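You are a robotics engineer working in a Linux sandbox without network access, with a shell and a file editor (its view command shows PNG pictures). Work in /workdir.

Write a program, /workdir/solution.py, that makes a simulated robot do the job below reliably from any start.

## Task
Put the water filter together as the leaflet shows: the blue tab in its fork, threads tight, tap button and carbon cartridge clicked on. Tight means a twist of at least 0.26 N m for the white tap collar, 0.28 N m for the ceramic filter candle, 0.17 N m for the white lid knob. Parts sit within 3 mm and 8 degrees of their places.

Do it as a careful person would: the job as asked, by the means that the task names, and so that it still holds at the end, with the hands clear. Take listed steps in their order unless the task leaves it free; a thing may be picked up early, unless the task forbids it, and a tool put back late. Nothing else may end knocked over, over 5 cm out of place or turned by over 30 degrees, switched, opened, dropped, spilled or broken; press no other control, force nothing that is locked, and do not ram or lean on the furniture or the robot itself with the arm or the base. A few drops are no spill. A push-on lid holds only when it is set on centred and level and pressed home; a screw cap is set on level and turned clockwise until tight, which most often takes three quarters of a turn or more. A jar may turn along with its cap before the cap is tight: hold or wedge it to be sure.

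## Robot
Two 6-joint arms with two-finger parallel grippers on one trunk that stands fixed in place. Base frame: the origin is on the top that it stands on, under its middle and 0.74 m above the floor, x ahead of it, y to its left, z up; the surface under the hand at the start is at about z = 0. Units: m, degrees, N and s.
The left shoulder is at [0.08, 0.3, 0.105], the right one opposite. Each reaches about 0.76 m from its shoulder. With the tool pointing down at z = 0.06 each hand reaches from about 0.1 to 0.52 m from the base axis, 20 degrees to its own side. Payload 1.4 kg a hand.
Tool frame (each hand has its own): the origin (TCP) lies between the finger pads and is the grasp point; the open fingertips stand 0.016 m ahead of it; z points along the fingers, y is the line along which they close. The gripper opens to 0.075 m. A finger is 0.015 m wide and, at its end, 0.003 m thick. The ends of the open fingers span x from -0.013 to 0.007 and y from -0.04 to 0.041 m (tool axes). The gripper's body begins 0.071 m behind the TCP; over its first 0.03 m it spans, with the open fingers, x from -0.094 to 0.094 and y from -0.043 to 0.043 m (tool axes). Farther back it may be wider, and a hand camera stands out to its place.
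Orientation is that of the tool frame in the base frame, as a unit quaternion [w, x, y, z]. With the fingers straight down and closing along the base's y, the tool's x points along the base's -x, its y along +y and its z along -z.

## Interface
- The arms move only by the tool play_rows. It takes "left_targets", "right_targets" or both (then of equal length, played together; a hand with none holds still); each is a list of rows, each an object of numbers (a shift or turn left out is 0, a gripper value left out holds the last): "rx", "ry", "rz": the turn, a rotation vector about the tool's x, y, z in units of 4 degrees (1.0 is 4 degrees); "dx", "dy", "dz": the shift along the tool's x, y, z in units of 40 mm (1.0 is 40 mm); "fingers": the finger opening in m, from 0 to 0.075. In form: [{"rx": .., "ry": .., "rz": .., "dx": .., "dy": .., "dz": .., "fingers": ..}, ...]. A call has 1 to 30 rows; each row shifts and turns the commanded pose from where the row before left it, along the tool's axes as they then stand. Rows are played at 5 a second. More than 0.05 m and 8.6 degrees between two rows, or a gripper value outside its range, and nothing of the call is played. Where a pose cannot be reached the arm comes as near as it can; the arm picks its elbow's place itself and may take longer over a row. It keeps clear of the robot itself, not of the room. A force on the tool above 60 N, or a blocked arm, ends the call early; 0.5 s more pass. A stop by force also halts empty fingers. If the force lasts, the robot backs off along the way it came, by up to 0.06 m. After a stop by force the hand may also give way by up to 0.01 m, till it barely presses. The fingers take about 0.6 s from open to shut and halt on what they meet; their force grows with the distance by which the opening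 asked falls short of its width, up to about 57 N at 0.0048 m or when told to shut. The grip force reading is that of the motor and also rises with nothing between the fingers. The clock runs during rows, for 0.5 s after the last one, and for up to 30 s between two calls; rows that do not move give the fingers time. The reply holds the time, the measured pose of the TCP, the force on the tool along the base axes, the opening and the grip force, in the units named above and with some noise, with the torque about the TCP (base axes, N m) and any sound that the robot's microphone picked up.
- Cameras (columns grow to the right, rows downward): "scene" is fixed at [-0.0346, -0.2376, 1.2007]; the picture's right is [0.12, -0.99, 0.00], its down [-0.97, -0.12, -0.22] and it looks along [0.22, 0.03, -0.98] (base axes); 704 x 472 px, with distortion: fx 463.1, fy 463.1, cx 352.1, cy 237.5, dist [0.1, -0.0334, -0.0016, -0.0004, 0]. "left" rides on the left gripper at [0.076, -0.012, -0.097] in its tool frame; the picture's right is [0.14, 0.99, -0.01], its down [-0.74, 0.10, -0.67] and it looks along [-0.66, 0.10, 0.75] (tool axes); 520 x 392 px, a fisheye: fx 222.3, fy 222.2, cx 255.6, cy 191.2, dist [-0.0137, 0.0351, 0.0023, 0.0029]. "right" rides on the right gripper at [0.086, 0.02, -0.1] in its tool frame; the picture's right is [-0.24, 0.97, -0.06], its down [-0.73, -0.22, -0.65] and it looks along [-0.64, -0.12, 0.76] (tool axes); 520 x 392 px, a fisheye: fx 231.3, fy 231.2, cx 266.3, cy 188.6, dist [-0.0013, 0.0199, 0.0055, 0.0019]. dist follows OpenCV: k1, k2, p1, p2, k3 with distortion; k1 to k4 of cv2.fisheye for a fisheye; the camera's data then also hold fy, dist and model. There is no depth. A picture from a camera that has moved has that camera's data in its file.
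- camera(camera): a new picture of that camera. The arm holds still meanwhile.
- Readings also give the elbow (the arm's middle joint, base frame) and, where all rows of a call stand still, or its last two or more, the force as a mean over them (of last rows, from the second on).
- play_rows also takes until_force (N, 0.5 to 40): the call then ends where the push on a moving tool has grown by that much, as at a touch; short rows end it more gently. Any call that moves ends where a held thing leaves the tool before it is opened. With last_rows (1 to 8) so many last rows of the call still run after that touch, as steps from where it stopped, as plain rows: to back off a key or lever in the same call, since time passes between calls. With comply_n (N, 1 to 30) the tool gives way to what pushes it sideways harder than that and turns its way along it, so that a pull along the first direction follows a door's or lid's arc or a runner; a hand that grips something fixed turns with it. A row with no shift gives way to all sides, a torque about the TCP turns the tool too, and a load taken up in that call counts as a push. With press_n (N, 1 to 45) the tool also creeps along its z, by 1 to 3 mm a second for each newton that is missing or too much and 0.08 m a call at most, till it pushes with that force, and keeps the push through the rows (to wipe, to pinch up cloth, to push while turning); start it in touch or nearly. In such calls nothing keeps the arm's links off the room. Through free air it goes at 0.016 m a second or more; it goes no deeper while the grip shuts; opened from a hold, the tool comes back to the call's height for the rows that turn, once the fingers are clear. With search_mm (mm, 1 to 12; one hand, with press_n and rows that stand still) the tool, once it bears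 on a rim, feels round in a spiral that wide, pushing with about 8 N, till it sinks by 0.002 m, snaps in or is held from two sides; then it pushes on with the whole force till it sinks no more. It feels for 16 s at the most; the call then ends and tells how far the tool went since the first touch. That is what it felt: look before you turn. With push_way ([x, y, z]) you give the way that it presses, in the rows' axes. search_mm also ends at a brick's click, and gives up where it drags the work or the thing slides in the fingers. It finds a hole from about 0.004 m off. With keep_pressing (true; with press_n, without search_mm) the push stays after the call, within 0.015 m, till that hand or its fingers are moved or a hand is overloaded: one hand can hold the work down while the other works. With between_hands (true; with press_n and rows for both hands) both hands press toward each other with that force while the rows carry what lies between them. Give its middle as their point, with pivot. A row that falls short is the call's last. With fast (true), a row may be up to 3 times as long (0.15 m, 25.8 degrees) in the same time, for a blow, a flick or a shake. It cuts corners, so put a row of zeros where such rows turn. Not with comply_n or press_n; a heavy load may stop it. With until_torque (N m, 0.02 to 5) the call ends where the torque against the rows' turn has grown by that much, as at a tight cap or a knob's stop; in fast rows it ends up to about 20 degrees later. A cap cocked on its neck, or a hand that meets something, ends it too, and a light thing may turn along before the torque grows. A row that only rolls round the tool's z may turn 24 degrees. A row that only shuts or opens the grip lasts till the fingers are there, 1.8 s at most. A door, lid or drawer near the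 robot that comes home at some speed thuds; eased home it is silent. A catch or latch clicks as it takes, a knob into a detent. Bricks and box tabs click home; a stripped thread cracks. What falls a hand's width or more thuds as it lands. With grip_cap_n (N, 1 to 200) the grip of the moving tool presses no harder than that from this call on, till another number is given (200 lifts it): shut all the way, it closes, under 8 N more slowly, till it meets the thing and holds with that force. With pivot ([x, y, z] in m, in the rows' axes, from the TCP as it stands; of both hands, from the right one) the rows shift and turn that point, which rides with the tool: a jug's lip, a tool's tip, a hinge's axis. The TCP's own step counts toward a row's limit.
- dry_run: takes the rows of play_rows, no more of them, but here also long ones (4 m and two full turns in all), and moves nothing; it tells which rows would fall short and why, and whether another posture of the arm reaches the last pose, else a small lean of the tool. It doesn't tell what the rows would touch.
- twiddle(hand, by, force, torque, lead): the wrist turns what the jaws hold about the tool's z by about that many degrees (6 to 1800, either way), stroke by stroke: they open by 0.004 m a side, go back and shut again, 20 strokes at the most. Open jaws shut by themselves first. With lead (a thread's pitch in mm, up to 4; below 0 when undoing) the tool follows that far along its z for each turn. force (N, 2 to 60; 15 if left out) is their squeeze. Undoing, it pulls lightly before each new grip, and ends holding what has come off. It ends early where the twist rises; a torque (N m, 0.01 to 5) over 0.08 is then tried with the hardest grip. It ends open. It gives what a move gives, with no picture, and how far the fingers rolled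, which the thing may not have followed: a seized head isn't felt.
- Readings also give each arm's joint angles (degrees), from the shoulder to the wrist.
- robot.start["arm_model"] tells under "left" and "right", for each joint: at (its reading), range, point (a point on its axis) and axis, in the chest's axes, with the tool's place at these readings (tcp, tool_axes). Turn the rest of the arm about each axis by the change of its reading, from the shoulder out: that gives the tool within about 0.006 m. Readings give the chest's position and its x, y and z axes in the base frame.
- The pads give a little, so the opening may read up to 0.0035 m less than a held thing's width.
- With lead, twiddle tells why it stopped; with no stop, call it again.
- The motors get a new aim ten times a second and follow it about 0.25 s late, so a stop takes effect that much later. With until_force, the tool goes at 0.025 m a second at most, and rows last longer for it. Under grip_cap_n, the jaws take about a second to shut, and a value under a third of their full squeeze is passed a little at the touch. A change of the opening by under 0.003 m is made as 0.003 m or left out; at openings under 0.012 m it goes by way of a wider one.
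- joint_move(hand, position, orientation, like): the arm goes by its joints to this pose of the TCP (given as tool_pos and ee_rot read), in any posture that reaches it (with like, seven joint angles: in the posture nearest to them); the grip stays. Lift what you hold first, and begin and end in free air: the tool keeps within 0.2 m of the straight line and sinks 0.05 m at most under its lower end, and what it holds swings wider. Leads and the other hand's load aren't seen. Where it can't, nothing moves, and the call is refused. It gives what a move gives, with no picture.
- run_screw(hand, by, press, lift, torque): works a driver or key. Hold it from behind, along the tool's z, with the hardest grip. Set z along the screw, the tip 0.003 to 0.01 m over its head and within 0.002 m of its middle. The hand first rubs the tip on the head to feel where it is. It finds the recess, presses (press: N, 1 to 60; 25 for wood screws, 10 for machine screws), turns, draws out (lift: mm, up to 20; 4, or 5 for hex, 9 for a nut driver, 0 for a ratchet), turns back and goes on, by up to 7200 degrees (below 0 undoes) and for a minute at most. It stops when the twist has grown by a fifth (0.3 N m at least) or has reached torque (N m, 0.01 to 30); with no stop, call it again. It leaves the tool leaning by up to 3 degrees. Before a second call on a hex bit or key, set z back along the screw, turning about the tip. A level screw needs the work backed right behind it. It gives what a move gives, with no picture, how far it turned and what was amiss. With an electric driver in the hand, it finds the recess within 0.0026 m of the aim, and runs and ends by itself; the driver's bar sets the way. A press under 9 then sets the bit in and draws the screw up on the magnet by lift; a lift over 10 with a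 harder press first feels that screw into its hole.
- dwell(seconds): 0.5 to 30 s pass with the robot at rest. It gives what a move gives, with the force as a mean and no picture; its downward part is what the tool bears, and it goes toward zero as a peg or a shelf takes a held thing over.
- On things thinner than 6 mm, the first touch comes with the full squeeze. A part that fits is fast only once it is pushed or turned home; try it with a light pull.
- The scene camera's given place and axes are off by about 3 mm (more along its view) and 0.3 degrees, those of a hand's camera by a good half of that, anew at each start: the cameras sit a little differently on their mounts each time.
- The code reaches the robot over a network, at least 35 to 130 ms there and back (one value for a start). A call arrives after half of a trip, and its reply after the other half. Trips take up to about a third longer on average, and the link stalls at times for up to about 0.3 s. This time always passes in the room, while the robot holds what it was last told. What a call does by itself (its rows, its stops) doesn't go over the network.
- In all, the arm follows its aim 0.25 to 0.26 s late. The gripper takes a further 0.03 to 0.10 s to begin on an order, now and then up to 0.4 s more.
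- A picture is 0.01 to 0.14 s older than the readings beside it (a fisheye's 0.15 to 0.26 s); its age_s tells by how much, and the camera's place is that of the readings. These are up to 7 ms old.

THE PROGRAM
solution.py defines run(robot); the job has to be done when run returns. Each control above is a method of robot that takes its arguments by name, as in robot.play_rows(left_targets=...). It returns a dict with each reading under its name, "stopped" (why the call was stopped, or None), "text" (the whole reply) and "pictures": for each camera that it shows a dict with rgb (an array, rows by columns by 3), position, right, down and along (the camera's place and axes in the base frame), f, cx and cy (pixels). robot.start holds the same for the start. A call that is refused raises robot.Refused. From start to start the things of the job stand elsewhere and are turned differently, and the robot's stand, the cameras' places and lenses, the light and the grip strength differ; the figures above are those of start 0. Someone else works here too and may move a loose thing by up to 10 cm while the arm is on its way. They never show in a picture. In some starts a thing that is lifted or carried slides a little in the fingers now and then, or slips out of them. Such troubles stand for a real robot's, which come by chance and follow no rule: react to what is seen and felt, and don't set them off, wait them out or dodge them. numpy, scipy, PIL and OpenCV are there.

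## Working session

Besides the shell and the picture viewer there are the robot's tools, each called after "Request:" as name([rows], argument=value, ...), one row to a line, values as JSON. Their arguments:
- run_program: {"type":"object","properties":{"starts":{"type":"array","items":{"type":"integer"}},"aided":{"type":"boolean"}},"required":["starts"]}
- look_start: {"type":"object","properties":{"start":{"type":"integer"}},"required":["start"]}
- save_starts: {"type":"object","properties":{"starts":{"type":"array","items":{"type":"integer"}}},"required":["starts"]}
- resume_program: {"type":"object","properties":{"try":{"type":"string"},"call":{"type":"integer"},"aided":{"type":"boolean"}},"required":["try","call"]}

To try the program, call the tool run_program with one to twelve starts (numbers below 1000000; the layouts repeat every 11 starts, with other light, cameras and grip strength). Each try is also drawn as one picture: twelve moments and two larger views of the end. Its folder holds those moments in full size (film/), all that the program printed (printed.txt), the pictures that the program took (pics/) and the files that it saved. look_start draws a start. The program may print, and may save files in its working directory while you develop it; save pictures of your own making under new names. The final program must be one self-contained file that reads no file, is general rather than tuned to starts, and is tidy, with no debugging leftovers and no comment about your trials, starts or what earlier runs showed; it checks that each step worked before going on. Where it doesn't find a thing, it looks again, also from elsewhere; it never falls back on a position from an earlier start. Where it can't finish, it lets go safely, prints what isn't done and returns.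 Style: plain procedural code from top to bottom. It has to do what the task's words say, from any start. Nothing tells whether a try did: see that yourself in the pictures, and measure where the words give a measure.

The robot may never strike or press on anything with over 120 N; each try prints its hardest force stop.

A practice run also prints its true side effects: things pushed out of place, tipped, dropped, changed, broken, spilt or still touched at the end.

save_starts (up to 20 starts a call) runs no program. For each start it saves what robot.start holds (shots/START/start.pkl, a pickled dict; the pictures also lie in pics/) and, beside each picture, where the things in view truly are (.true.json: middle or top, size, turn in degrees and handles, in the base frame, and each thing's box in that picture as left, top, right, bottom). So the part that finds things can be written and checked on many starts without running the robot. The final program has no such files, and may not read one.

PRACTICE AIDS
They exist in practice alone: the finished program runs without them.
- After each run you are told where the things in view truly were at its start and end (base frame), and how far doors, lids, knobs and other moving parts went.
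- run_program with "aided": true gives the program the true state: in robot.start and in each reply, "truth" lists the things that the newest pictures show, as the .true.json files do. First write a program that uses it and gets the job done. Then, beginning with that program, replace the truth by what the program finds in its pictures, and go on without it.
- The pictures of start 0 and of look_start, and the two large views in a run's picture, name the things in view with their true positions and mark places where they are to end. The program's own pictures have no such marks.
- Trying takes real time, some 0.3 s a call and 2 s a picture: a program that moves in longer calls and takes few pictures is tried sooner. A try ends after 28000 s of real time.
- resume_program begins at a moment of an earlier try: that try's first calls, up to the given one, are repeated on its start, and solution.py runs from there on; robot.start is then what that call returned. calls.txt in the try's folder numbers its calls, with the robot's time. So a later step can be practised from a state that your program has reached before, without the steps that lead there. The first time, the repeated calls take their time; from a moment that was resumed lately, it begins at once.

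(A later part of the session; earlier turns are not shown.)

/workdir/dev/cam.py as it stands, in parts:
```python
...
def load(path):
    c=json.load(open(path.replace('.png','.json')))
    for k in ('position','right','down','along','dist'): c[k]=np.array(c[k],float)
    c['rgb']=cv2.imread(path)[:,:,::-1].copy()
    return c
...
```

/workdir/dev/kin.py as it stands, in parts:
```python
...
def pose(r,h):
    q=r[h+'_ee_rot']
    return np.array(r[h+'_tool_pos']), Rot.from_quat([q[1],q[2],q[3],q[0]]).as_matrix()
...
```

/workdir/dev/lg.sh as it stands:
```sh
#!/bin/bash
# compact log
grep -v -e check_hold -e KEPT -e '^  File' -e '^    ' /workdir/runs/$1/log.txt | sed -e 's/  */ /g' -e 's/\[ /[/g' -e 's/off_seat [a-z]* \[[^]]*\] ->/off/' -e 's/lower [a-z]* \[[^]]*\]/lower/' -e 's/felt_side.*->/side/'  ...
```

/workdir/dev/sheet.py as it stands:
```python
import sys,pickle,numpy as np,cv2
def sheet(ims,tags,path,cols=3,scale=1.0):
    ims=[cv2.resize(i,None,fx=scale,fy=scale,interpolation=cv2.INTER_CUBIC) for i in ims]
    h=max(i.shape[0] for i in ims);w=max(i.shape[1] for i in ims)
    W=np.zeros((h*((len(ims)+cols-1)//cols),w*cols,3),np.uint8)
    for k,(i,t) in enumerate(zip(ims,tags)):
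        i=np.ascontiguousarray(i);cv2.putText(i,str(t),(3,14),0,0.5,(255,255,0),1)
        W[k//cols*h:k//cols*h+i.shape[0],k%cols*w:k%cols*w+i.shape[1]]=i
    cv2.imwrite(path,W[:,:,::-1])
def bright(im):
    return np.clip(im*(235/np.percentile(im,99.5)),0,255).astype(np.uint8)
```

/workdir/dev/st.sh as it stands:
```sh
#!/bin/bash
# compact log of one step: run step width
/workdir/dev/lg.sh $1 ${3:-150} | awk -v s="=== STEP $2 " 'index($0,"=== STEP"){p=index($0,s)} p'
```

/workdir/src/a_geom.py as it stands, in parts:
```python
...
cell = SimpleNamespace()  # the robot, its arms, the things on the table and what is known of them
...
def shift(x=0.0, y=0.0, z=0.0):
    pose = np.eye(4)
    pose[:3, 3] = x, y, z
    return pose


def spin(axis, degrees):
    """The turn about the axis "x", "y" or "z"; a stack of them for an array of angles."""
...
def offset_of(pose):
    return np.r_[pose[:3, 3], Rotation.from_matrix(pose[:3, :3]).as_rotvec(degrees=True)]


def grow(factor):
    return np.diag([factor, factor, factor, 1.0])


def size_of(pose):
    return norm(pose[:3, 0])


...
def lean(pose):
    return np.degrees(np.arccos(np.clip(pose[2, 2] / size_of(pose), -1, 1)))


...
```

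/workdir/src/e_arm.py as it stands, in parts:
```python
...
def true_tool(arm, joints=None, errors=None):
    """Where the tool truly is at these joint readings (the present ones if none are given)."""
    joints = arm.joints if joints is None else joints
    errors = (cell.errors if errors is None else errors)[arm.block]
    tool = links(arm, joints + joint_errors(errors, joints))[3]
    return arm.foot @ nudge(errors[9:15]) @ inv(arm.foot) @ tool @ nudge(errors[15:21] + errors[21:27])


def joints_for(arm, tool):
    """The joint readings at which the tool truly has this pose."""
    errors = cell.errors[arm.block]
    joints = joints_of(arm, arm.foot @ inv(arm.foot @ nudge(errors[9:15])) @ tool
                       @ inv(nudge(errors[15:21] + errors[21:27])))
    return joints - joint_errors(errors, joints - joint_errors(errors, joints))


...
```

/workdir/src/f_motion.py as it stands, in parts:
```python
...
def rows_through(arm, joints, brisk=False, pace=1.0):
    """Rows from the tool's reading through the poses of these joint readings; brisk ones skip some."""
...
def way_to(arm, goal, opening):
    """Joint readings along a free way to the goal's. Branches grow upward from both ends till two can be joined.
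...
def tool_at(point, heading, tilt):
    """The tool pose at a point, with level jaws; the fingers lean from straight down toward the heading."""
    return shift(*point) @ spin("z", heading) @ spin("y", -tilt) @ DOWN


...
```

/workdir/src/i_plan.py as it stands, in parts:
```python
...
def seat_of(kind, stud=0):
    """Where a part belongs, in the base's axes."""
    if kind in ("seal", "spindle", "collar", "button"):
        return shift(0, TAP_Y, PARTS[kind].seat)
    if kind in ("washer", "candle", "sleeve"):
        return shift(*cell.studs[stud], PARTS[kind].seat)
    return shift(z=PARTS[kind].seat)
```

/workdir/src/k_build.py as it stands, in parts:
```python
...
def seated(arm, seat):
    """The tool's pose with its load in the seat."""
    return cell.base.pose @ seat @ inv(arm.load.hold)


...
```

```bash
cd /workdir && grep -E '^\[(87[0-9]|88[0-2])\|' runs/071_start26/log.txt | cut -c1-330; sed -n 872,883p runs/071_start26/calls.txt | cut -c1-260; cat dev/hooks.py; cat exp/full.py; ls runs/071_start26 | head -70
```

```text
[872|1632] grip left tank 0 -> None F[ 0.4 -0.6  0.8] T[0.09, 0.21, 0.12] o3.4 z103.3
[874|1633] check_hold view -> fit(0.60 v1.8 l1) slid [-2.9 -0.8  0.4 -0.1  0.1  1.1]
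[880|1641]   >> heard: thud, thud, thud, thud | heard=thud, thud, thud, thud
[882|1648] check_hold view -> fit(0.53 v1.9 l24) slid [-0.  0.  0. -0.  0.  0.]
872 1632.0 s play_rows
873 1633.2 s play_rows
874 1633.2 s camera
875 1636.6 s play_rows
876 1637.8 s play_rows
877 1639.0 s play_rows
878 1640.1 s play_rows
879 1641.1 s play_rows
880 1647.6 s play_rows
881 1647.7 s camera
882 1649.0 s camera
883 1651.1 s play_rows


# ================================================================ DEV HOOKS
import pickle,json,sys,time
np.set_printoptions(precision=1,suppress=True,linewidth=200)
NAMES={'filter base':'base','red tap seal':'seal','tap spindle':'spindle','mineral stone cartridge':'mineral','candle deck':'deck','black rubber washer':'washer','blue mesh sleeve':'sleeve','clear upper tank':'tank','blue filter lid':'lid','white tap collar':'collar','blue tap button':'button','black carbon cartridge':'carbon','ceramic filter candle':'candle','white lid knob':'knob'}
DEV=SimpleNamespace(crops=[],tags=[],n=0,truth=[],fits=[],spent={},calls=0,t0=time.time())
def P(*a):
    print(f"[{DEV.calls}|{cell.reply.get('time_s',0):.0f}]",*[round(x,2) if isinstance(x,(float,np.floating)) else x for x in a])
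def dev_crop(v,items,size=300,margin=12):
    px=[project(v,Q,e[0],e[1])[0] for Q,e in items if len(e[0])] or [np.zeros((1,2))];al=np.concatenate(px);al=al[sample(v.valid,al[None])[0]>0]
    if len(al)<3: al=np.array([[0,0],v.valid.shape[::-1]])
    c=(al.max(0)+al.min(0))/2;r=(al.max(0)-al.min(0)).max()/2+margin;z=size/2/r
    M=np.array([[-z,0,z*c[0]+size/2],[0,-z,z*c[1]+size/2]]) if v.model=='fisheye' else np.array([[z,0,-z*c[0]+size/2],[0,z,-z*c[1]+size/2]])
    im=cv2.warpAffine(np.clip(v.rgb*190,0,255).astype(np.uint8),M,(size,size),flags=cv2.INTER_CUBIC)
    for p in px:
        for u in p@M[:,:2].T+M[:,2]: cv2.circle(im,tuple(np.round(np.clip(u,-999,999)*8).astype(int).tolist()),6,(255,0,0),-1,cv2.LINE_AA,3)
    return im
_fit=fit
def fit(view,shape,pose,spread,screen):
    f=_fit(view,shape,pose,spread,screen)
    if view.model=='fisheye' and not hasattr(view,'tone'):
        who=sys._getframe(1).f_code.co_name
        im=dev_crop(view,[(f.pose,visible_edges(view,shape,f.pose,screen))])
        cv2.putText(im,f"{len(DEV.crops)} c{DEV.calls} {who[:8]} {f.score:.2f} v{norm(f.values):.1f}",(2,12),0,0.42,(255,255,0),1)
        DEV.crops.append(im)
        DEV.fits.append(dict(call=DEV.calls,pic=DEV.n,cam=view.pose.copy(),shape=shape,pose=pose,spread=spread,screen=screen,found=f,who=sys._getframe(2).f_code.co_name if who=='best_fit' else who,truth=DEV.truth))
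    return f
def dev_save():
    for k in range(0,len(DEV.crops),20):
        ims=DEV.crops[k:k+20];W=np.zeros((300*((len(ims)+4)//5),1500,3),np.uint8)
        for i,im in enumerate(ims): W[i//5*300:i//5*300+300,i%5*300:i%5*300+300]=im
        cv2.imwrite(f'fits{k//20:02d}.jpg',W[:,:,::-1],[cv2.IMWRITE_JPEG_QUALITY,88])
class Spy:
    def __init__(s,r): s.r=r;s.start=r.start;s.Refused=r.Refused;DEV.truth=r.start.get('truth',[])
    def __getattr__(s,k):
        def call(**kw):
            DEV.calls+=1;t=time.time();t1=cell.reply['time_s'] if hasattr(cell,'reply') else 0;out=getattr(s.r,k)(**kw)
            key=k+('+press' if 'press_n' in kw else '')+('+load' if any(a.load for a in cell.arms) and k!='camera' else '');e=DEV.spent.setdefault(key,[0,0,0]);e[0]+=1;e[1]+=time.time()-t;e[2]+=out.get('time_s',t1)-t1
            if out.get('truth'): DEV.truth=out['truth']
            DEV.n+=k=='camera'
            odd=[l for l in out['text'].split('\n') if l.strip() and not l.startswith(('time_s','left_','right_','left joints','right joints','chest ','stops so','every row'))]
            odd+=[f'{q}={out[q]}' for q in out if q not in('stopped','text','truth','pictures') and not q.startswith(('time_s','left','right','chest ','stop','every row'))]
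            if k!='camera' and (odd or out['stopped']): P('  >>',(' | '.join(odd) or out['stopped']).replace("; the commanded pose now lies on the row's line, as far along as the tool got",'')[:330])
            return out
        return call
def truth(kind):
    return [(np.array(t['centre'])*1000,t['tilt'],t['yaw'],t['foot_top_z']) for t in DEV.truth if NAMES.get(t['name'])==kind]
def the(kind): return [t for t in cell.things if t.kind==kind][0]
def keep(name='state.pkl',**more):
    pickle.dump({k:v for k,v in vars(cell).items() if k not in('robot','reply')}|{'dev':dict(calls=DEV.calls,truth=DEV.truth,**more)},open(f'{name}','wb'));P('KEPT',name)
def restore(robot,path):
    vars(cell).update(pickle.load(open('/workdir/runs/'+path,'rb')));[vars(t).setdefault('cover',[]) for t in cell.things+[cell.loose] if t];cell.robot=robot;note(robot.start);DEV.calls=cell.dev['calls'];DEV.truth=DEV.truth or cell.dev['truth'];return cell.dev
def brief(x):
    if isinstance(x,SimpleNamespace):
        if getattr(x,'pose',0) is None: return x.kind
        if hasattr(x,'merit'): return f'plan({x.arm.name} w{x.way} t{x.tilt:.0f} {x.pick:.0f}>{x.put:.0f} s{x.stroke} m{x.merit:.0f})'
        if hasattr(x,'score'): return f'fit({x.score:.2f} v{norm(x.values):.1f} l{lean(x.pose):.0f})'
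        if hasattr(x,'kind'): return f'{x.kind}{x.pose[:3,3].round()}'
        return getattr(x,'name','view')
    if isinstance(x,np.ndarray): return str((x[:3,3] if x.shape==(4,4) else x).round(1)) if x.size<17 else 'arr'
    if isinstance(x,(float,np.floating)): return f'{x:.1f}'
    if isinstance(x,(tuple,list)): return '('+' '.join(map(brief,x))+')'
    return 'fn' if callable(x) else str(x)[:30]
def trace(name,extra=None):
    f=globals()[name]
    def g(*a,**k):
        out=f(*a,**k);P(name,*[brief(x) for x in a],*[f'{q}={brief(v)}' for q,v in k.items()],'->',brief(out),*([extra(*a)] if extra else []));return out
    globals()[name]=g
def arm_state(arm,*a): return f'F{arm.force} T{np.round(arm.torque,2).tolist()} o{arm.opening:.1f} z{true_tool(arm)[2,3]:.1f}'
def base_truth():
    t=truth('base')
    if not t: return ''
    return f'base est {cell.base.pose[:3,3]} {bearing(cell.base.pose[:3,0]):.1f} size {cell.size:.3f} true {t[0][0]} tilt {t[0][1]} yaw {t[0][2]} {t[0][3]}'
for _n,_e in (('next_carry',None),('look_at',None),('examine',None),('search',lambda k,p:f'{[(brief(t),round(lean(t.pose))) for t in cell.things if t.kind==k]} true {truth(k)}'),('wall_grasp',None),('best_drag',None),('drag',lambda t:truth(t.kind)),('take_off',None),('go_above',None),('lower',arm_state),('grip',arm_state),('barred',None),('best_hand',None),('seat_check',None),('set_down',None),('calibrate',lambda a:base_truth()),
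              ('check_hold',lambda v:f'slid {offset_of(inv(v.arm.load.grasped)@v.arm.load.hold)}'),
              ('survey',lambda *a:f'missing {[k for k in MARKS if missing(k)]}')): trace(_n,_e)
_run=globals().get('run')
def run(robot):
    import traceback
    real=sys.stdout;sys.stdout=open('log.txt','w',buffering=1)
    try: experiment(Spy(robot))
    except Exception as e:
        traceback.print_exc(file=sys.stdout);print(repr(e)[:100],file=real)
    finally:
        pickle.dump(DEV.fits,open('fits.pkl','wb'))
        dev_save();print('real',round(time.time()-DEV.t0),'cpu',round(time.process_time()),{k:[round(x) for x in e] for k,e in DEV.spent.items()})
def steps(first,last):
    for i in range(first,last):
        P('=== STEP',i,STEPS[i]);do_step(*STEPS[i]);P(base_truth(),truth(STEPS[i][0]));keep(f's{i+1}.pkl')
_place=place
def place(kind,seat):
    out=_place(kind,seat)
    keep(f'p{len(cell.fitted)}.pkl',arm=out.name)
    return out
trace('off_seat');trace('felt_side')
_see_base=see_base
def see_base(arm):
    v=_see_base(arm);fr=sys._getframe(1)
    if fr.f_code.co_name=='screw':
        kind,seat=fr.f_locals['kind'],fr.f_locals['seat']
        f=_fit(v,SHAPES[kind],cell.base.pose@seat,[0.7,0.7,4,3,3,0.01],screen_for(v,cell.base)+placed(cell.built,cell.base.pose))
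        P('  part',round(f.score,2),offset_of(inv(cell.base.pose@seat)@f.pose)[:5],'base',cell.base.pose[:3,3],round(bearing(cell.base.pose[:3,0]),1),[(t[0].tolist(),t[2]) for t in truth('deck')+[x for x in truth(kind) if x[0][2]>70]])
    return v
_bear=bear
def bear(arm,point,force,turns,*a,**k):
    t=true_tool(arm);out=_bear(arm,point,force,turns,*a,**k)
    P('  bear',force,round(turns[-1],1),'moved',apply(true_tool(arm)@inv(t),point)-point,offset_of(true_tool(arm)@inv(t))[3:],arm_state(arm),np.round(arm.strain,0) if force>10 else '')
    return out
import os
START=int(os.getcwd().split('start')[-1]) if 'start' in os.getcwd() else -1
for _k,_s in SHAPES.items():
    for _i,_b in enumerate(_s): _b['id']=(_k,_i)
_peck=peck
def peck(arm,seat):
    _peck(arm,seat)
    P('IN by readings',offset_of(inv(cell.base.pose@seat)@true_tool(arm)@arm.load.hold))
    pass
DEV.more=True
def experiment(robot):
    import traceback
    begin(robot);failed=[]
    for i,(kind,stud) in enumerate(STEPS):
        if kind in('collar','button') and 'spindle' in failed or kind=='button' and 'collar' in failed or kind=='carbon' and 'mineral' in failed: continue
        try: steps(i,i+1)
        except Exception as e:
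            failed.append(kind);P('FAILED',kind,repr(e))
            if not isinstance(e,Trouble): traceback.print_exc(file=sys.stdout)
            if kind in WIDE or len(failed)>3: break
            if any(a.load for a in cell.arms): recover(kind)
            else:
                for a in cell.arms: set_fingers(a,60);rise(a,50)
            cell.loose=None;show_on_filter()
    P('END failed',failed)
    for arm in cell.arms: park(arm)
ATTEMPTS=4;DEV.more=False
calls.txt
film
film.png
fits.pkl
fits00.jpg
fits01.jpg
fits02.jpg
fits03.jpg
fits04.jpg
fits05.jpg
fits06.jpg
fits07.jpg
fits08.jpg
fits09.jpg
fits10.jpg
fits11.jpg
fits12.jpg
fits13.jpg
fits14.jpg
fits15.jpg
fits16.jpg
fits17.jpg
fits18.jpg
fits19.jpg
fits20.jpg
fits21.jpg
fits22.jpg
fits23.jpg
fits24.jpg
fits25.jpg
fits26.jpg
fits27.jpg
fits28.jpg
fits29.jpg
fits30.jpg
fits31.jpg
fits32.jpg
fits33.jpg
fits34.jpg
fits35.jpg
fits36.jpg
fits37.jpg
fits38.jpg
fits39.jpg
fits40.jpg
fits41.jpg
fits42.jpg
fits43.jpg
fits44.jpg
fits45.jpg
fits46.jpg
log.txt
p0.pkl
p1.pkl
p10.pkl
p11.pkl
p12.pkl
p13.pkl
p14.pkl
p15.pkl
p2.pkl
p3.pkl
p4.pkl
p5.pkl
p6.pkl
p7.pkl
p8.pkl
p9.pkl
pics
printed.txt
```

```bash
cd /workdir && ls runs/071_start26/pics | sed -n '400,460p' | tr '\n' ' '; ls runs/071_start26/film; python3 dev/fv.py 071_start26 866 882; cat dev/fv.py; ls exp; dev/st.sh 071_start28 16 200 | head -20
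```

```text
766_right.png 769_right.json 769_right.png 771_right.json 771_right.png 773_right.json 773_right.png 775_right.json 775_right.png 779_right.json 779_right.png 781_right.json 781_right.png 790_right.json 790_right.png 792_right.json 792_right.png 794_right.json 794_right.png 796_right.json 796_right.png 805_right.json 805_right.png 811_right.json 811_right.png 816_right.json 816_right.png 821_right.json 821_right.png 826_right.json 826_right.png 831_right.json 831_right.png 836_right.json 836_right.png 842_right.json 842_right.png 853_right.json 853_right.png 856_left.json 856_left.png 858_left.json 858_left.png 867_left.json 867_left.png 869_left.json 869_left.png 871_left.json 871_left.png 873_left.json 873_left.png 879_left.json 879_left.png 881_left.json 881_left.png 889_left.json 889_left.png 891_left.json 891_left.png 893_left.json 893_left.png 00_0s.png
01_54s.png
02_141s.png
03_201s.png
04_317s.png
05_495s.png
06_742s.png
07_934s.png
08_1154s.png
09_1318s.png
10_1628s.png
11_1822s.png
# contact sheet of fit overlays by call range: run c0 c1 [run c0 c1 ...]
import sys,pickle,cv2,numpy as np
from types import SimpleNamespace
ims=[];a=sys.argv[1:]
for r,c0,c1 in zip(a[::3],a[1::3],a[2::3]):
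    F=pickle.load(open(f'/workdir/runs/{r}/fits.pkl','rb'))
    for i,f in enumerate(F):
        if int(c0)<=f['call']<=int(c1):
            W=cv2.imread(f'/workdir/runs/{r}/fits{i//20:02d}.jpg');k=i%20;ims.append(W[k//5*300:k//5*300+300,k%5*300:k%5*300+300])
ims=ims[:25];n=min(len(ims),5)
W=np.zeros((300*((len(ims)+4)//5),300*n,3),np.uint8)
for i,im in enumerate(ims): W[i//5*300:i//5*300+300,i%5*300:i%5*300+300]=im
cv2.imwrite('/tmp/v.jpg',W)
common.py
drop.py
e1.py
e10.py
e11.py
e12.py
e2.py
e20.py
e21.py
e22.py
e23.py
e24.py
e25.py
e26.py
e27.py
e28.py
e29.py
e3.py
e30.py
e31.py
e32.py
e33.py
e34.py
e35.py
e36.py
e37.py
e38.py
e4.py
e5.py
e6.py
e7.py
e8.py
e9.py
full.py
tour.py
[982|1862] === STEP 16 ('tank', 0)
tank: no tank is to be seen
[1039|1963] survey -> view missing ['tank']
[1042|1979] look_at [592. 52. -0.1] -> view
[1042|1979] examine view tank [592. 52. -0.1] 11 -> fit(0.02 v1.3 l0)
[1042|1979] examine view tank [592. 92. -0.1] 11 -> fit(0.02 v2.0 l0)
[1042|1979] examine view tank [532. 28. -0.1] 11 -> fit(0.08 v1.1 l0)
[1042|1979] examine view tank [552. 64. -0.1] 11 -> fit(0.06 v1.1 l0)
[1045|1987] look_at [428. -48. 121.4] -> view
[1045|1987] examine view tank [428. -48. 121.4] 11 -> fit(0.02 v2.9 l0)
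[1045|1987] examine view tank [444. -8. 121.4] 11 -> fit(0.02 v3.1 l0)
[1045|1987] examine view tank [372. -28. 128.4] 11 -> fit(0.18 v2.6 l0)
[1045|1987] examine view tank [396. -72. 121.4] 11 -> fit(-0.06 v4.9 l0)
[1045|1987] examine view tank [412. 16. 128.4] 11 -> fit(0.08 v4.3 l0)
[1048|1995] look_at [592. 184. -0.1] -> view
[1048|1995] examine view tank [592. 184. -0.1] 11 -> fit(-0.12 v4.6 l0)
[1048|1995] examine view tank [528. 172. -0.1] 11 -> fit(0.07 v3.0 l0)
[1048|1995] examine view tank [636. 216. -0.1] 11 -> fit(-0.08 v4.9 l0)
[1048|1995] examine view tank [548. 208. -0.1] 11 -> fit(0.06 v1.7 l0)
[1048|1995] examine view tank [592. 132. -0.1] 11 -> fit(0.17 v1.9 l0)
```

View /tmp/v.jpg

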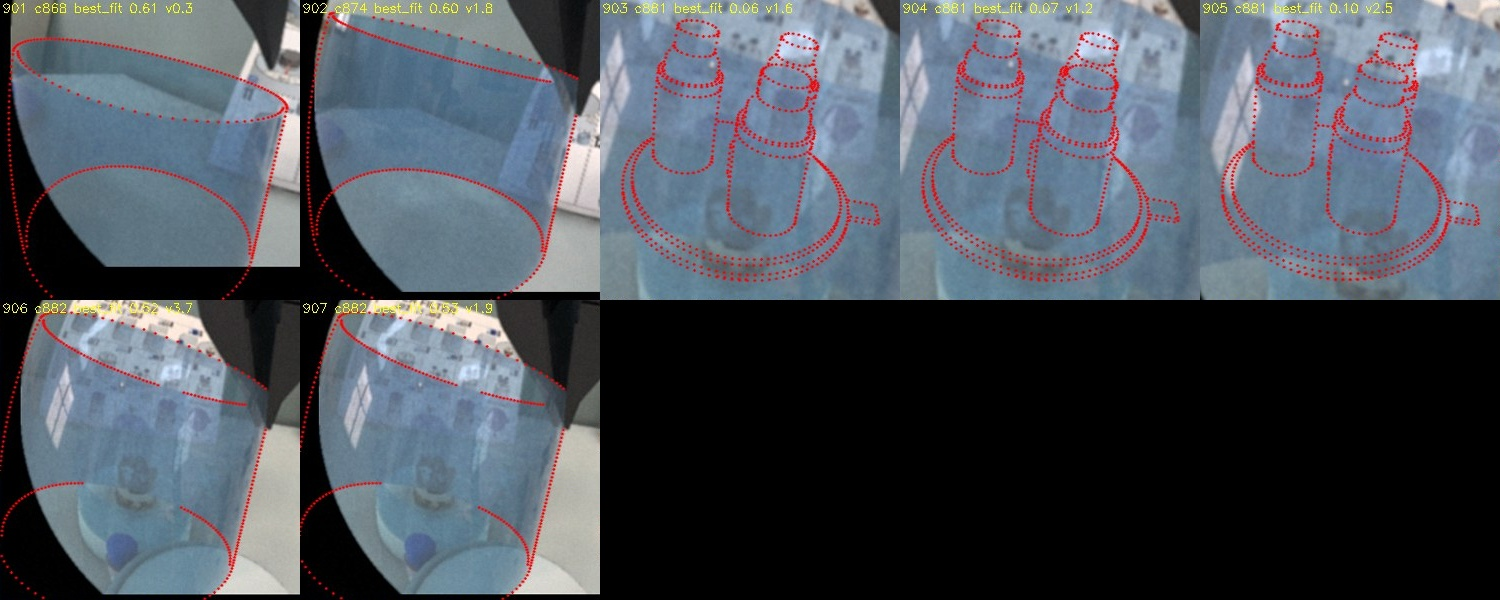

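```bash
cd /workdir && cat src/e_arm.py; sed -n 1,135p src/i_plan.py; cat /tmp/t2.py | head -20
```

```text
# ---------------------------------------------------------------- the arms and their errors
# The readings come from the motors, so the hands truly stand off them. A Kalman filter learns that
# from every fit of a thing. Its state, cell.errors, holds a block for each arm and some for the things.

DOWN = np.diag([-1.0, 1.0, -1.0, 1.0])
WRIST = shift(-44, 0, -166.3)
LOW = np.array([-148.0, -88, 28, -88, 2, -118])  # the elbow is kept short of stretched
HIGH = np.array([173.0, 118, 175, 88, 178, 118])
PLAY_DOUBT = [0.6, 0.6, 0.6, 0.2, 0.2, 0.2]
ARM_DOUBT = ([1, 1.5, 1.5, 2.5, 2, 2]  # joint zeros
             + [0.5, 0.5, 0.7]  # sag of the three pitch joints
             + [12, 12, 8, 0.7, 1.5, 0.3]  # the arm's foot
             + [1.5, 1.5, 1.5, 0.4, 0.4, 0.4]  # the tool on the wrist
             + PLAY_DOUBT)  # play, anew in each picture
# x, y and turn of the loose thing in view and of the filter's base; how a thing's size and lean seem in one picture
THING, BASE, LOOKS = (slice(2 * len(ARM_DOUBT) + k, 2 * len(ARM_DOUBT) + k + 3) for k in (0, 3, 6))
TABLE, SIZE = LOOKS.stop, LOOKS.stop + 1  # the table's height, and all things' size in percent


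def links(arm, joints):
    """The poses of the upper arm, the forearm, the wrist and the tool."""
    q = np.moveaxis(joints, -1, 0)
    upper = arm.foot @ spin("z", -arm.side * q[0]) @ shift(20, 0, 105) @ spin("y", q[1])
    fore = upper @ shift(z=264) @ spin("y", q[2] - 90)
    wrist = fore @ shift(245, 0, 60) @ spin("y", q[3] - 90)
    hand = wrist @ shift(z=-74) @ spin("x", arm.side * (q[4] - 90)) @ spin("z", arm.side * q[5])
    return upper, fore, wrist, hand @ DOWN @ inv(WRIST)


def joints_of(arm, tool):
    """The joint angles that give this tool pose, or each of a stack; a stretched elbow where it is too far."""
    wrist = inv(arm.foot) @ tool @ WRIST @ DOWN
    heading = bearing(wrist[..., :3, 3])
    wrist = spin("z", -heading) @ wrist
    swing = np.degrees(np.arcsin(np.clip(-wrist[..., 1, 2], -1, 1)))
    pitch = np.arctan2(wrist[..., 0, 2], wrist[..., 2, 2])
    roll = bearing((spin("x", -swing) @ spin("y", -np.degrees(pitch)) @ wrist)[..., :3, 0])
    out, up = wrist[..., 0, 3] - 20 + 74 * np.sin(pitch), wrist[..., 2, 3] - 105 + 74 * np.cos(pitch)
    fore = np.hypot(245, 60)
    cosine = (out ** 2 + up ** 2 - 264 ** 2 - fore ** 2) / (2 * 264 * fore)
    bend = np.arccos(np.clip(cosine, -1, 1))
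    shoulder = np.degrees(np.arctan2(out, up) - np.arctan2(fore * np.sin(bend), 264 + fore * np.cos(bend)))
    elbow = np.degrees(bend + np.arctan2(60, 245))
    return np.stack([-arm.side * heading, shoulder, elbow, np.degrees(pitch) + 180 - shoulder - elbow,
                     90 + arm.side * swing, arm.side * roll], -1)


def joint_margin(joints):
    return np.minimum(joints - LOW, HIGH - joints).min(-1)


def joint_errors(errors, joints):
    sag = np.zeros(joints.shape)
    sag[..., 1:4] = errors[6:9] * np.sin(np.radians(np.cumsum(joints[..., 1:4], -1)))
    return errors[:6] + sag


def true_tool(arm, joints=None, errors=None):
    """Where the tool truly is at these joint readings (the present ones if none are given)."""
    joints = arm.joints if joints is None else joints
    errors = (cell.errors if errors is None else errors)[arm.block]
    tool = links(arm, joints + joint_errors(errors, joints))[3]
    return arm.foot @ nudge(errors[9:15]) @ inv(arm.foot) @ tool @ nudge(errors[15:21] + errors[21:27])


def joints_for(arm, tool):
    """The joint readings at which the tool truly has this pose."""
    errors = cell.errors[arm.block]
    joints = joints_of(arm, arm.foot @ inv(arm.foot @ nudge(errors[9:15])) @ tool
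                       @ inv(nudge(errors[15:21] + errors[21:27])))
    return joints - joint_errors(errors, joints - joint_errors(errors, joints))


def forget(part, doubts):
    """Starts this part of the filter's state anew, at zero."""
    cell.errors[part] = cell.doubt[part, :] = cell.doubt[:, part] = 0
    cell.doubt[part, part] = np.diag(np.square(doubts))


def loosen(part, doubts):
    cell.doubt[part, part] += np.diag(np.square(doubts))


def note(reply):
    """Takes over the readings of a reply."""
    cell.reply = reply
    cell.heard += str(reply.get("heard", ""))
    for arm in cell.arms:
        arm.read = shift(*np.array(reply[arm.name + "_tool_pos"]) * 1000)
        arm.read[:3, :3] = Rotation.from_quat(np.roll(reply[arm.name + "_ee_rot"], -1)).as_matrix()
        arm.joints = joints_of(arm, arm.read)
        arm.opening = reply[arm.name + "_opening"] * 1000
        arm.force = np.array(reply.get(arm.name + "_mean force", reply[arm.name + "_contact_force"]))
        arm.torque = np.array(reply[arm.name + "_wrist_torque"])


def set_up(robot):
    """The arms, their cameras' true places on the hands, and the filter."""
    count = len(ARM_DOUBT)
    cell.robot, cell.heard, cell.count, cell.built, cell.covered = robot, "", 0, SHAPES["base"], 0
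    cell.things, cell.mistaken, cell.fitted = [], [], []
    cell.toppled = set()  # the kinds of which a part may not rest as it did; the scene camera cannot make those out
    cell.base = cell.watched = cell.size = cell.loose = None  # loose: a part that rests on the filter, not yet checked
    cell.first_view, cell.last_seen = None, np.zeros(3)
    cell.arms = [SimpleNamespace(name=name, side=side, foot=shift(60, 300 * side), load=None, calibrated=False,
                                 strain=0.0, shunned=[], block=slice(i * count, (i + 1) * count))
                 for i, (name, side) in enumerate((("left", 1), ("right", -1)))]
    cell.errors = np.zeros(SIZE + 1)
    cell.doubt = np.diag(np.square(ARM_DOUBT * 2 + [0] * 9 + [5, 2.0]))
    note(robot.start)
    for arm in cell.arms:
        view = prepare(robot.start["pictures"][arm.name])
        fingers = match(view, finger_edges(arm.opening), arm.read, np.eye(6, 3) * 1.5)
        arm.bracket = inv(arm.read) @ view.pose
        arm.mount = inv(fingers.pose) @ view.pose if fingers.score > 0.5 else arm.bracket
        slopes = slopes_of(lambda errors: true_tool(arm, errors=errors)[:3, 3], cell.errors)
        gain = cell.doubt @ slopes.T @ inv(slopes @ cell.doubt @ slopes.T + 4.0 ** 2 * np.eye(3))
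        cell.doubt -= gain @ slopes @ cell.doubt


# ---------------------------------------------------------------- choosing an arm and a grasp

def part(seat, rim, caught, height, depth, width, tilts, squeeze, aside=0.0):
    """seat: its height in the filter; rim: the height that it has to clear on its way down; caught: it has gone
    in when it is this near its seat. The fingers pinch it at this height, depth beyond the tool's point, where it
    has this width, with this squeeze, so far aside of its axis; tilts: the hand's least, best and greatest tilt."""
    return SimpleNamespace(seat=seat, rim=rim, caught=caught, height=height, depth=depth, width=width, squeeze=squeeze,
                           tilts=np.arange(tilts[0], tilts[2] + 1.0, 4), tilt=tilts[1], aside=aside, flat=height < 5)


PARTS = {
    "seal": part(71.5, 88.7, 17, 4.3, 13, 29.8, (4, 20, 40), 8),
    "spindle": part(53.2, 88.7, 28, 52, 10.5, 9.6, (0, 20, 52), 25),
    "collar": part(77.8, 113.4, 16.3, 11, 10, 31.6, (0, 20, 40), 40),
    "button": part(104, 113.4, 7, 8, 10, 26.8, (0, 20, 40), 40),
    "mineral": part(46.5, 54.7, 6.4, 24, 9, 54.6, (-8, 10, 32), 40),
    "carbon": part(76.6, 85.8, 11.5, 18, 7, 53.6, (-8, 10, 32), 40),
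    "deck": part(112.9, 127.5, 2.5, 33, 6, 16.8, (12, 30, 60), 57),
    "washer": part(132.2, 152, 11, 4.3, 13, 33.6, (8, 25, 44), 7),
    "candle": part(138, 154.2, 13, 55, 4, 37.4, (58, 64, 86), 40),
    "candle's top": part(138, 231, 0, 90, 8, 28.4, (20, 45, 68), 57),
    "sleeve": part(131.3, 231, 70, 55, 6, 45.8, (32, 45, 68), 8),
    "base's wall": part(0, 119.6, 0, 110, 7, 1.8, (8, 40, 76), 30, 82.9),
    "tank": part(125.2, 231, 2.7, 107, 7, 2.1, (36, 55, 72), 57, 82.3),
    "lid": part(234.7, 241.6, 2.7, 29, 10, 23, (24, 40, 60), 57),
    "knob": part(269.8, 281.2, 11, 21, 8, 34.6, (28, 45, 60), 40),
}
TURNS = np.arange(-180.0, 180.0, 10.0)
ROLLS = np.array([0.0, -12, 12, -24, 24])  # the turns of a grasp round a part that lies
HOVER = 36.0  # the hand looks at a thing from this far above its grasp


def grasp_of(kind, pose, turn, tilt, way=0):
    """The tool pose for this grasp; a stack of them for an array of turns.
    way: how the hand is turned against a part that does not stand; 180 takes the other side of a wall."""
    spec = PARTS[kind]
    height = spec.height + np.clip(tilt - 48, 0, 7) * (kind in ("deck", "lid"))  # keeps the camera off the table
    pinch = pose @ shift(z=height) @ spin("x", 0 if spec.aside else way) @ spin("z", turn)
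    pinch = pinch @ shift(y=-spec.aside if way else spec.aside) @ grow(1 / size_of(pose))
    toward_corner = -2 if kind == "spindle" else 0.35 * spec.depth * np.clip(tilt / (45 if spec.flat else 15), -1, 1)
    hand = pinch @ spin("y", -tilt) @ DOWN @ shift(-toward_corner, 0, -spec.depth)
    hand[..., :3, 3] -= lies(pose) * np.abs(turn)[..., None] * (16 - spec.depth) / 38 * hand[..., :3, 2]
    return hand


def open_width(kind, way=0):
    return min(PARTS[kind].width * cell.size + (30 if way % 180 else 16), 75.0)


def merits(arm, tools, lifts, opening, around, place=None):
    """How good each tool pose is, reached from so far above; -inf where it does not do.
    From up there, the hand's camera should see the place."""
    joints = np.array([joints_for(arm, shift(z=lift) @ tools) for lift in lifts])
    margin = joint_margin(joints).min(0)
    able, gap = margin > 2, np.full(margin.shape, ROOM)
    for level in joints:
        if able.any():
            gap[able] = np.minimum(gap[able], clearance(arm, level[able], opening, around))
            able &= gap > 1.5
    merit = np.minimum(gap, 12) + 0.6 * np.minimum(margin, 14) - 0.025 * norm(joints[0, ..., 4:] - (90, 0))
    for posture, within, cost in arm.shunned:
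        merit -= np.where(np.abs(joints[0] - posture).max(-1) < within, cost, 0)
    if place is not None and able.any():
        cameras = (tools[able] @ arm.mount)[:, :3, 3] + lifts[-1] * UP
        merit[able] -= 8 * sum(hidden(around, cameras, place + corner, 999) for corner in circle(10, 8, 3))
    return np.where(able, merit, -np.inf)


def stroke_merits(merit):
    """For each turn (last axis), how good the clockwise stroke that begins there is, and how far it can go."""
    following = np.minimum.accumulate([np.roll(merit, k, -1) for k in range(13)])
    worth = np.moveaxis(np.minimum(following, 3 * following - 26), 0, -1)[..., 3:] + 1.2 * np.arange(3, 13) - 12
    return worth.max(-1), 10.0 * (worth.argmax(-1) + 3)


def grasps(thing, pose, lifts, tilts, ways, turns):
    """The merits of the grasps of the thing at this pose, by arm, way, tilt and turn."""
    around, place, found = obstacles(thing), place_of(thing.kind, pose), []
    place = place if place[2] < cell.errors[TABLE] + 30 and thing.kind in LEANS else None
    for way in ways:
        tools, opening = np.array([grasp_of(thing.kind, pose, turns, tilt, way) for tilt in tilts]), open_width(thing.kind, way)
        found.append([merits(arm, tools, lifts, opening, around, place) - 5 * bool(way % 180) for arm in cell.arms])
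    return np.swapaxes(found, 0, 1) - 0.03 * turns ** 2 * lies(pose)


def choices(kind, pose, seated=False):
    """The tilts, ways and turns with which a part may be picked up; fewer if it is to be seated with that grasp."""
    spec, stands = PARTS[kind], lean(pose) < 45
    if stands:
        return spec.tilts if seated else np.r_[-40.0:48:4, 48:65:2], (0, 180) if spec.aside else (0,), TURNS
    if seated:
        return np.arange(max(spec.tilts[0], 46), 87, 4), (0,), ROLLS
    if lies(pose):
        return np.r_[40.0:58:3, 58:125:6, 128:141:3], (0, 180, 24, -24, 156, 204), ROLLS
    return np.r_[-44.0:-24:3, 10, 25:47:3], (180,), TURNS


def pick_lifts(kind, pose):
    """The heights above its grasp at which the hand has to be clear; the fingertips may touch what the part rests on."""
    return 6 * (place_of(kind, pose)[2] > cell.errors[TABLE] + 6), HOVER


def planner(thing, pick, put, seated):
    """A function that gives the best plan to carry the thing with one grasp from the pose pick to the pose put.
    With seated, put is the thing's seat and the function takes another pose like pick; else one like put."""
    spec, (tilts, ways, pick_turns) = PARTS[thing.kind], choices(thing.kind, pick, seated)
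    put_turns, ways = (ROLLS[:1], ways) if lies(put) else (TURNS, ways[:2])
    top = (spec.rim - spec.seat) * cell.size + 14
    lifts = (top, top + 10) if thing.kind == "seal" else (3, top / 2, top)  # the seal is let go on top of the neck
    at_known = (grasps(thing, put, lifts, tilts, ways, put_turns) if seated
                else grasps(thing, pick, pick_lifts(thing.kind, pick), tilts, ways, pick_turns))
    at_known, strokes = stroke_merits(at_known) if seated and thing.kind in TWISTS else (at_known, None)
    able = at_known > -np.inf
    some = np.ix_((0, 1), able.any((0, 2, 3)), able.any((0, 1, 3)))
    ways, tilts, at_known = np.array(ways)[some[1].ravel()], tilts[some[2].ravel()], at_known[some]

    def plan(pose):
        at_pose = grasps(thing, pose, pick_lifts(thing.kind, pose), tilts, ways, pick_turns if seated else put_turns)
        picks, puts = (at_pose, at_known) if seated else (at_known, at_pose)
        picks, puts = picks[..., :, None], puts[..., None, :]
        merit = np.minimum(picks, puts) + 0.2 * picks + 0.5 * puts - 0.12 * np.abs(tilts - spec.tilt)[:, None, None].clip(0, 40)
        if thing.kind == "deck":
            merit = np.where(np.eye(len(TURNS), dtype=bool), merit, -np.inf)
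        arm, way, tilt, i, j = np.unravel_index(merit.argmax(), merit.shape)
        if merit.max() > -np.inf:
            return SimpleNamespace(arm=cell.arms[arm], way=ways[way], tilt=tilts[tilt], pick=pick_turns[i], put=put_turns[j],
                                   stroke=strokes is not None and strokes[some][arm, way, tilt, j], merit=merit.max())

    return plan if able.any() else lambda pose: None


def free_places(thing, angle=None, away_from=()):
    """Poses on the bare table where the thing could be set down, leaning by the angle or as it does now:
exec(open('/workdir/dev/lib.py').read())
import json
from PIL import Image
def pic(r,i):
    f=sorted(glob.glob(f'/workdir/runs/{r}/pics/*.png'),key=lambda p:int(p.split('/')[-1].split('_')[0]))[i+2];d=json.load(open(f[:-3]+'json'));d['rgb']=np.array(Image.open(f))[...,:3];return d
for r in ('070_start30','070_start21','070_start24','070_start25'):
    F=pickle.load(open(f'/workdir/runs/{r}/fits.pkl','rb'))
    for i,f in enumerate(F):
        if f['who']=='locate' and f['shape'][0]['id'][0]=='base': b=f
        if f['who']=='check_hold' and f['shape'][0]['id'][0]=='carbon' and b['pic']==f['pic']:
            v=prepare(pic(r,f['pic']));v.pose=f['cam'];o=[]
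            for m in (0,1):
                if m: v.field[silhouette(v,placed(b['shape'][-1:],b['found'].pose),3)&~silhouette(v,placed(f['shape'],f['pose']),4)]=0
                g=fit(v,f['shape'],f['pose'],f['spread'],f['screen']);o+=[round(g.score,2),offset_of(inv(f['pose'])@g.pose)[3:5].round(1)]
            print(r,f['call'],round(f['found'].score,2),*o)
```

```bash
cd /workdir && cat dev/lib.py | head -30; cat > /tmp/u1.py <<'E'
exec(open('/workdir/dev/lib.py').read())
import json
from PIL import Image
r='071_start26'
vars(cell).update(pickle.load(open(f'/workdir/runs/{r}/s16.pkl','rb')))
F=pickle.load(open(f'/workdir/runs/{r}/fits.pkl','rb'))
arm=cell.arms[0]
fs=sorted(glob.glob(f'/workdir/runs/{r}/pics/*.png'),key=lambda p:int(p.split('/')[-1].split('_')[0]))
tank=[t for t in cell.things if t.kind=='tank'][0]
seat=seat_of('tank',0)
for f in F:
    if 866<=f['call']<=882:
        tool=f['cam']@inv(arm.mount)
        print(f['call'],fs[f['pic']+2][-16:],f['who'],tool[:3,3],joints_for(arm,tool),f['found'].pose[:3,3],lean(f['found'].pose), offset_of(inv(f['pose'])@f['found'].pose))
        if f['call']==874:
            hold=inv(tool)@f['found'].pose;hold=hold@grow(cell.size/size_of(hold));start=tool
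tank.hold=hold;arm.load=tank;arm.joints=joints_for(arm,start);arm.opening=3
goal=shift(z=(231-125.2)*cell.size+13)@seated(arm,seat@spin('z',60))
print('goal',goal[:3,3],joints_for(arm,goal))
o=cell.arms[1];o.joints=joints_for(o,o.foot @ spin("z", 55 * o.side) @ tool_at((290, 0, 260), 0, 40))
w=np.concatenate(way_to(arm,joints_for(arm,goal),3))
for q in w[::6]: print(q,true_tool(arm,q)[:3,3],(true_tool(arm,q)@hold)[:3,3],lean(true_tool(arm,q)@hold))
print(len(rows_through(arm,w,True)))
E
python3 /tmp/u1.py
```

```text
import sys,glob,pickle,json,time,os
for f in sorted(glob.glob('/workdir/src/[a-y]_*.py')): exec(compile(open(f).read(),f,'exec'))
np.set_printoptions(precision=2,suppress=True,linewidth=170)
sys.path.insert(0,'/workdir/dev')
from sheet import sheet,bright
def crop(v,items,size=380,margin=10,whole=False):
    px=[project(v,P,e[0],e[1])[0] for P,e in items];al=np.concatenate(px);al=al[sample(v.valid,al[None])[0]>0] if len(al) else al
    if len(al)<3 or whole: al=np.array([[0,0],v.valid.shape[::-1]])
    c=(al.max(0)+al.min(0))/2;r=(al.max(0)-al.min(0)).max()/2+margin;z=size/2/r
    M=np.array([[-z,0,z*c[0]+size/2],[0,-z,z*c[1]+size/2]]) if v.model=='fisheye' else np.array([[z,0,-z*c[0]+size/2],[0,z,-z*c[1]+size/2]])
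    im=cv2.warpAffine(np.clip(v.rgb*190,0,255).astype(np.uint8),M,(size,size),flags=cv2.INTER_CUBIC)
    for p,col in zip(px,[(255,0,0),(0,255,0),(255,255,0),(0,255,255)]*9):
        for u in p@M[:,:2].T+M[:,2]: cv2.circle(im,tuple(np.round(u*8).astype(int).tolist()),8,col,-1,cv2.LINE_AA,3)
    return im
868 ics/926_left.png locate [481.28 296.12 138.97] [  0.62  -0.   117.75  10.44  91.23   2.5 ] [484.86 374.09  -4.24] 0.0650314435455285 [-0.06 -1.23  0.14  0.05 -0.03 -0.37]
874 ics/932_left.png check_hold [474.76 293.03 134.2 ] [  0.77  -0.84 119.24  10.42  90.44   2.18] [475.27 370.01  25.96] 1.2882599078863601 [-3.03 -0.82  0.4  -0.12  0.12  1.09]
881 ics/939_left.png locate [239.24  95.99 251.93] [ 38.77 -19.67  98.8   63.91  79.06   7.03] [369.95 145.73  -5.07] 0.4100054325410523 [-0.84  0.7  -0.72  0.08 -0.4  -0.08]
881 ics/939_left.png locate [239.24  95.99 251.93] [ 38.77 -19.67  98.8   63.91  79.06   7.03] [370.48 145.32  -5.02] 0.16290560066335427 [-0.51  1.32 -0.67  0.16 -0.03  1.7 ]
881 ics/939_left.png locate [239.24  95.99 251.93] [ 38.77 -19.67  98.8   63.91  79.06   7.03] [387.71 172.91  -4.73] 0.04420098683679877 [-32.22  13.63  -0.36   0.03   0.03   4.53]
882 ics/940_left.png check_hold [239.23  96.08 251.92] [ 38.74 -19.67  98.8   63.92  79.04   7.01] [248.11 163.   138.39] 24.48870312617274 [-15.03  -1.07   1.66  -0.05   5.86   1.43]
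882 ics/940_left.png check_hold [239.23  96.08 251.92] [ 38.74 -19.67  98.8   63.92  79.04   7.01] [248.01 163.09 138.42] 24.468736633928017 [-15.18  -1.08   1.65  -0.12   5.83   0.12]
goal [315.72  87.98 336.92] [ 35.72 -12.34  81.48  58.42  85.42  -1.5 ]
[  0.75  -1.45 118.92  10.27  90.41   2.3 ] [476.17 292.97 141.35] [478.63 369.69  32.95] 0.7486509420216919
[  0.58  -5.09 116.96   9.37  90.17   3.06] [481.92 292.68 185.13] [496.24 367.84  76.55] 6.616575504459592
[  0.42  -8.73 115.01   8.46  89.94   3.82] [482.95 292.46 230.11] [509.2  366.11 122.73] 13.133451989859969
[  0.26 -12.37 113.05   7.56  89.7    4.58] [479.09 292.26 275.78] [517.18 364.45 170.99] 19.666665156055014
[  0.1  -16.01 111.1    6.65  89.47   5.34] [470.23 292.05 321.6 ] [519.91 362.82 220.78] 26.204631908565553
[  2.03 -16.38 109.16   9.36  89.21   5.09] [465.73 277.26 329.45] [517.44 346.5  228.58] 25.7762533333727
[  4.38 -16.1  107.23  12.78  88.95   4.63] [461.63 259.8  329.75] [513.45 327.57 227.95] 23.95695980768497
[  6.73 -15.82 105.3   16.2   88.68   4.17] [456.4  242.68 330.07] [508.29 309.09 227.42] 22.140549298988052
[  9.08 -15.53 103.37  19.63  88.42   3.71] [450.06 226.   330.43] [502.   291.15 226.99] 20.3270827681502
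[ 11.43 -15.25 101.44  23.05  88.15   3.25] [442.65 209.82 330.82] [494.62 273.8  226.66] 18.51662203110504
[ 13.78 -14.97  99.51  26.47  87.89   2.79] [434.22 194.22 331.24] [486.21 257.13 226.45] 16.709229732669073
[ 16.13 -14.69  97.57  29.9   87.62   2.33] [424.79 179.26 331.69] [476.81 241.21 226.33] 14.904969315488229
[ 18.48 -14.41  95.64  33.32  87.36   1.87] [414.43 165.03 332.17] [466.48 226.1  226.33] 13.10390498439513
[ 20.83 -14.12  93.71  36.74  87.1    1.41] [403.2  151.58 332.7 ] [455.3  211.86 226.43] 11.306101666443972
[ 23.18 -13.84  91.78  40.17  86.83   0.95] [391.14 138.97 333.26] [443.33 198.55 226.63] 9.511624966874674
[ 25.53 -13.56  89.85  43.59  86.57   0.49] [378.32 127.25 333.85] [430.63 186.21 226.94] 7.720541121247303
[ 27.88 -13.28  87.92  47.01  86.3    0.03] [364.81 116.49 334.49] [417.29 174.9  227.36] 5.932916943974882
[ 30.23 -13.    85.99  50.44  86.04  -0.43] [350.69 106.71 335.17] [403.37 164.65 227.89] 4.148819773474054
[ 32.58 -12.71  84.06  53.86  85.77  -0.88] [336.01  97.97 335.89] [388.97 155.5  228.52] 2.3683174141425143
[ 34.93 -12.43  82.12  57.28  85.51  -1.34] [320.86  90.3  336.65] [374.16 147.47 229.26] 0.5914780753633075
11
```

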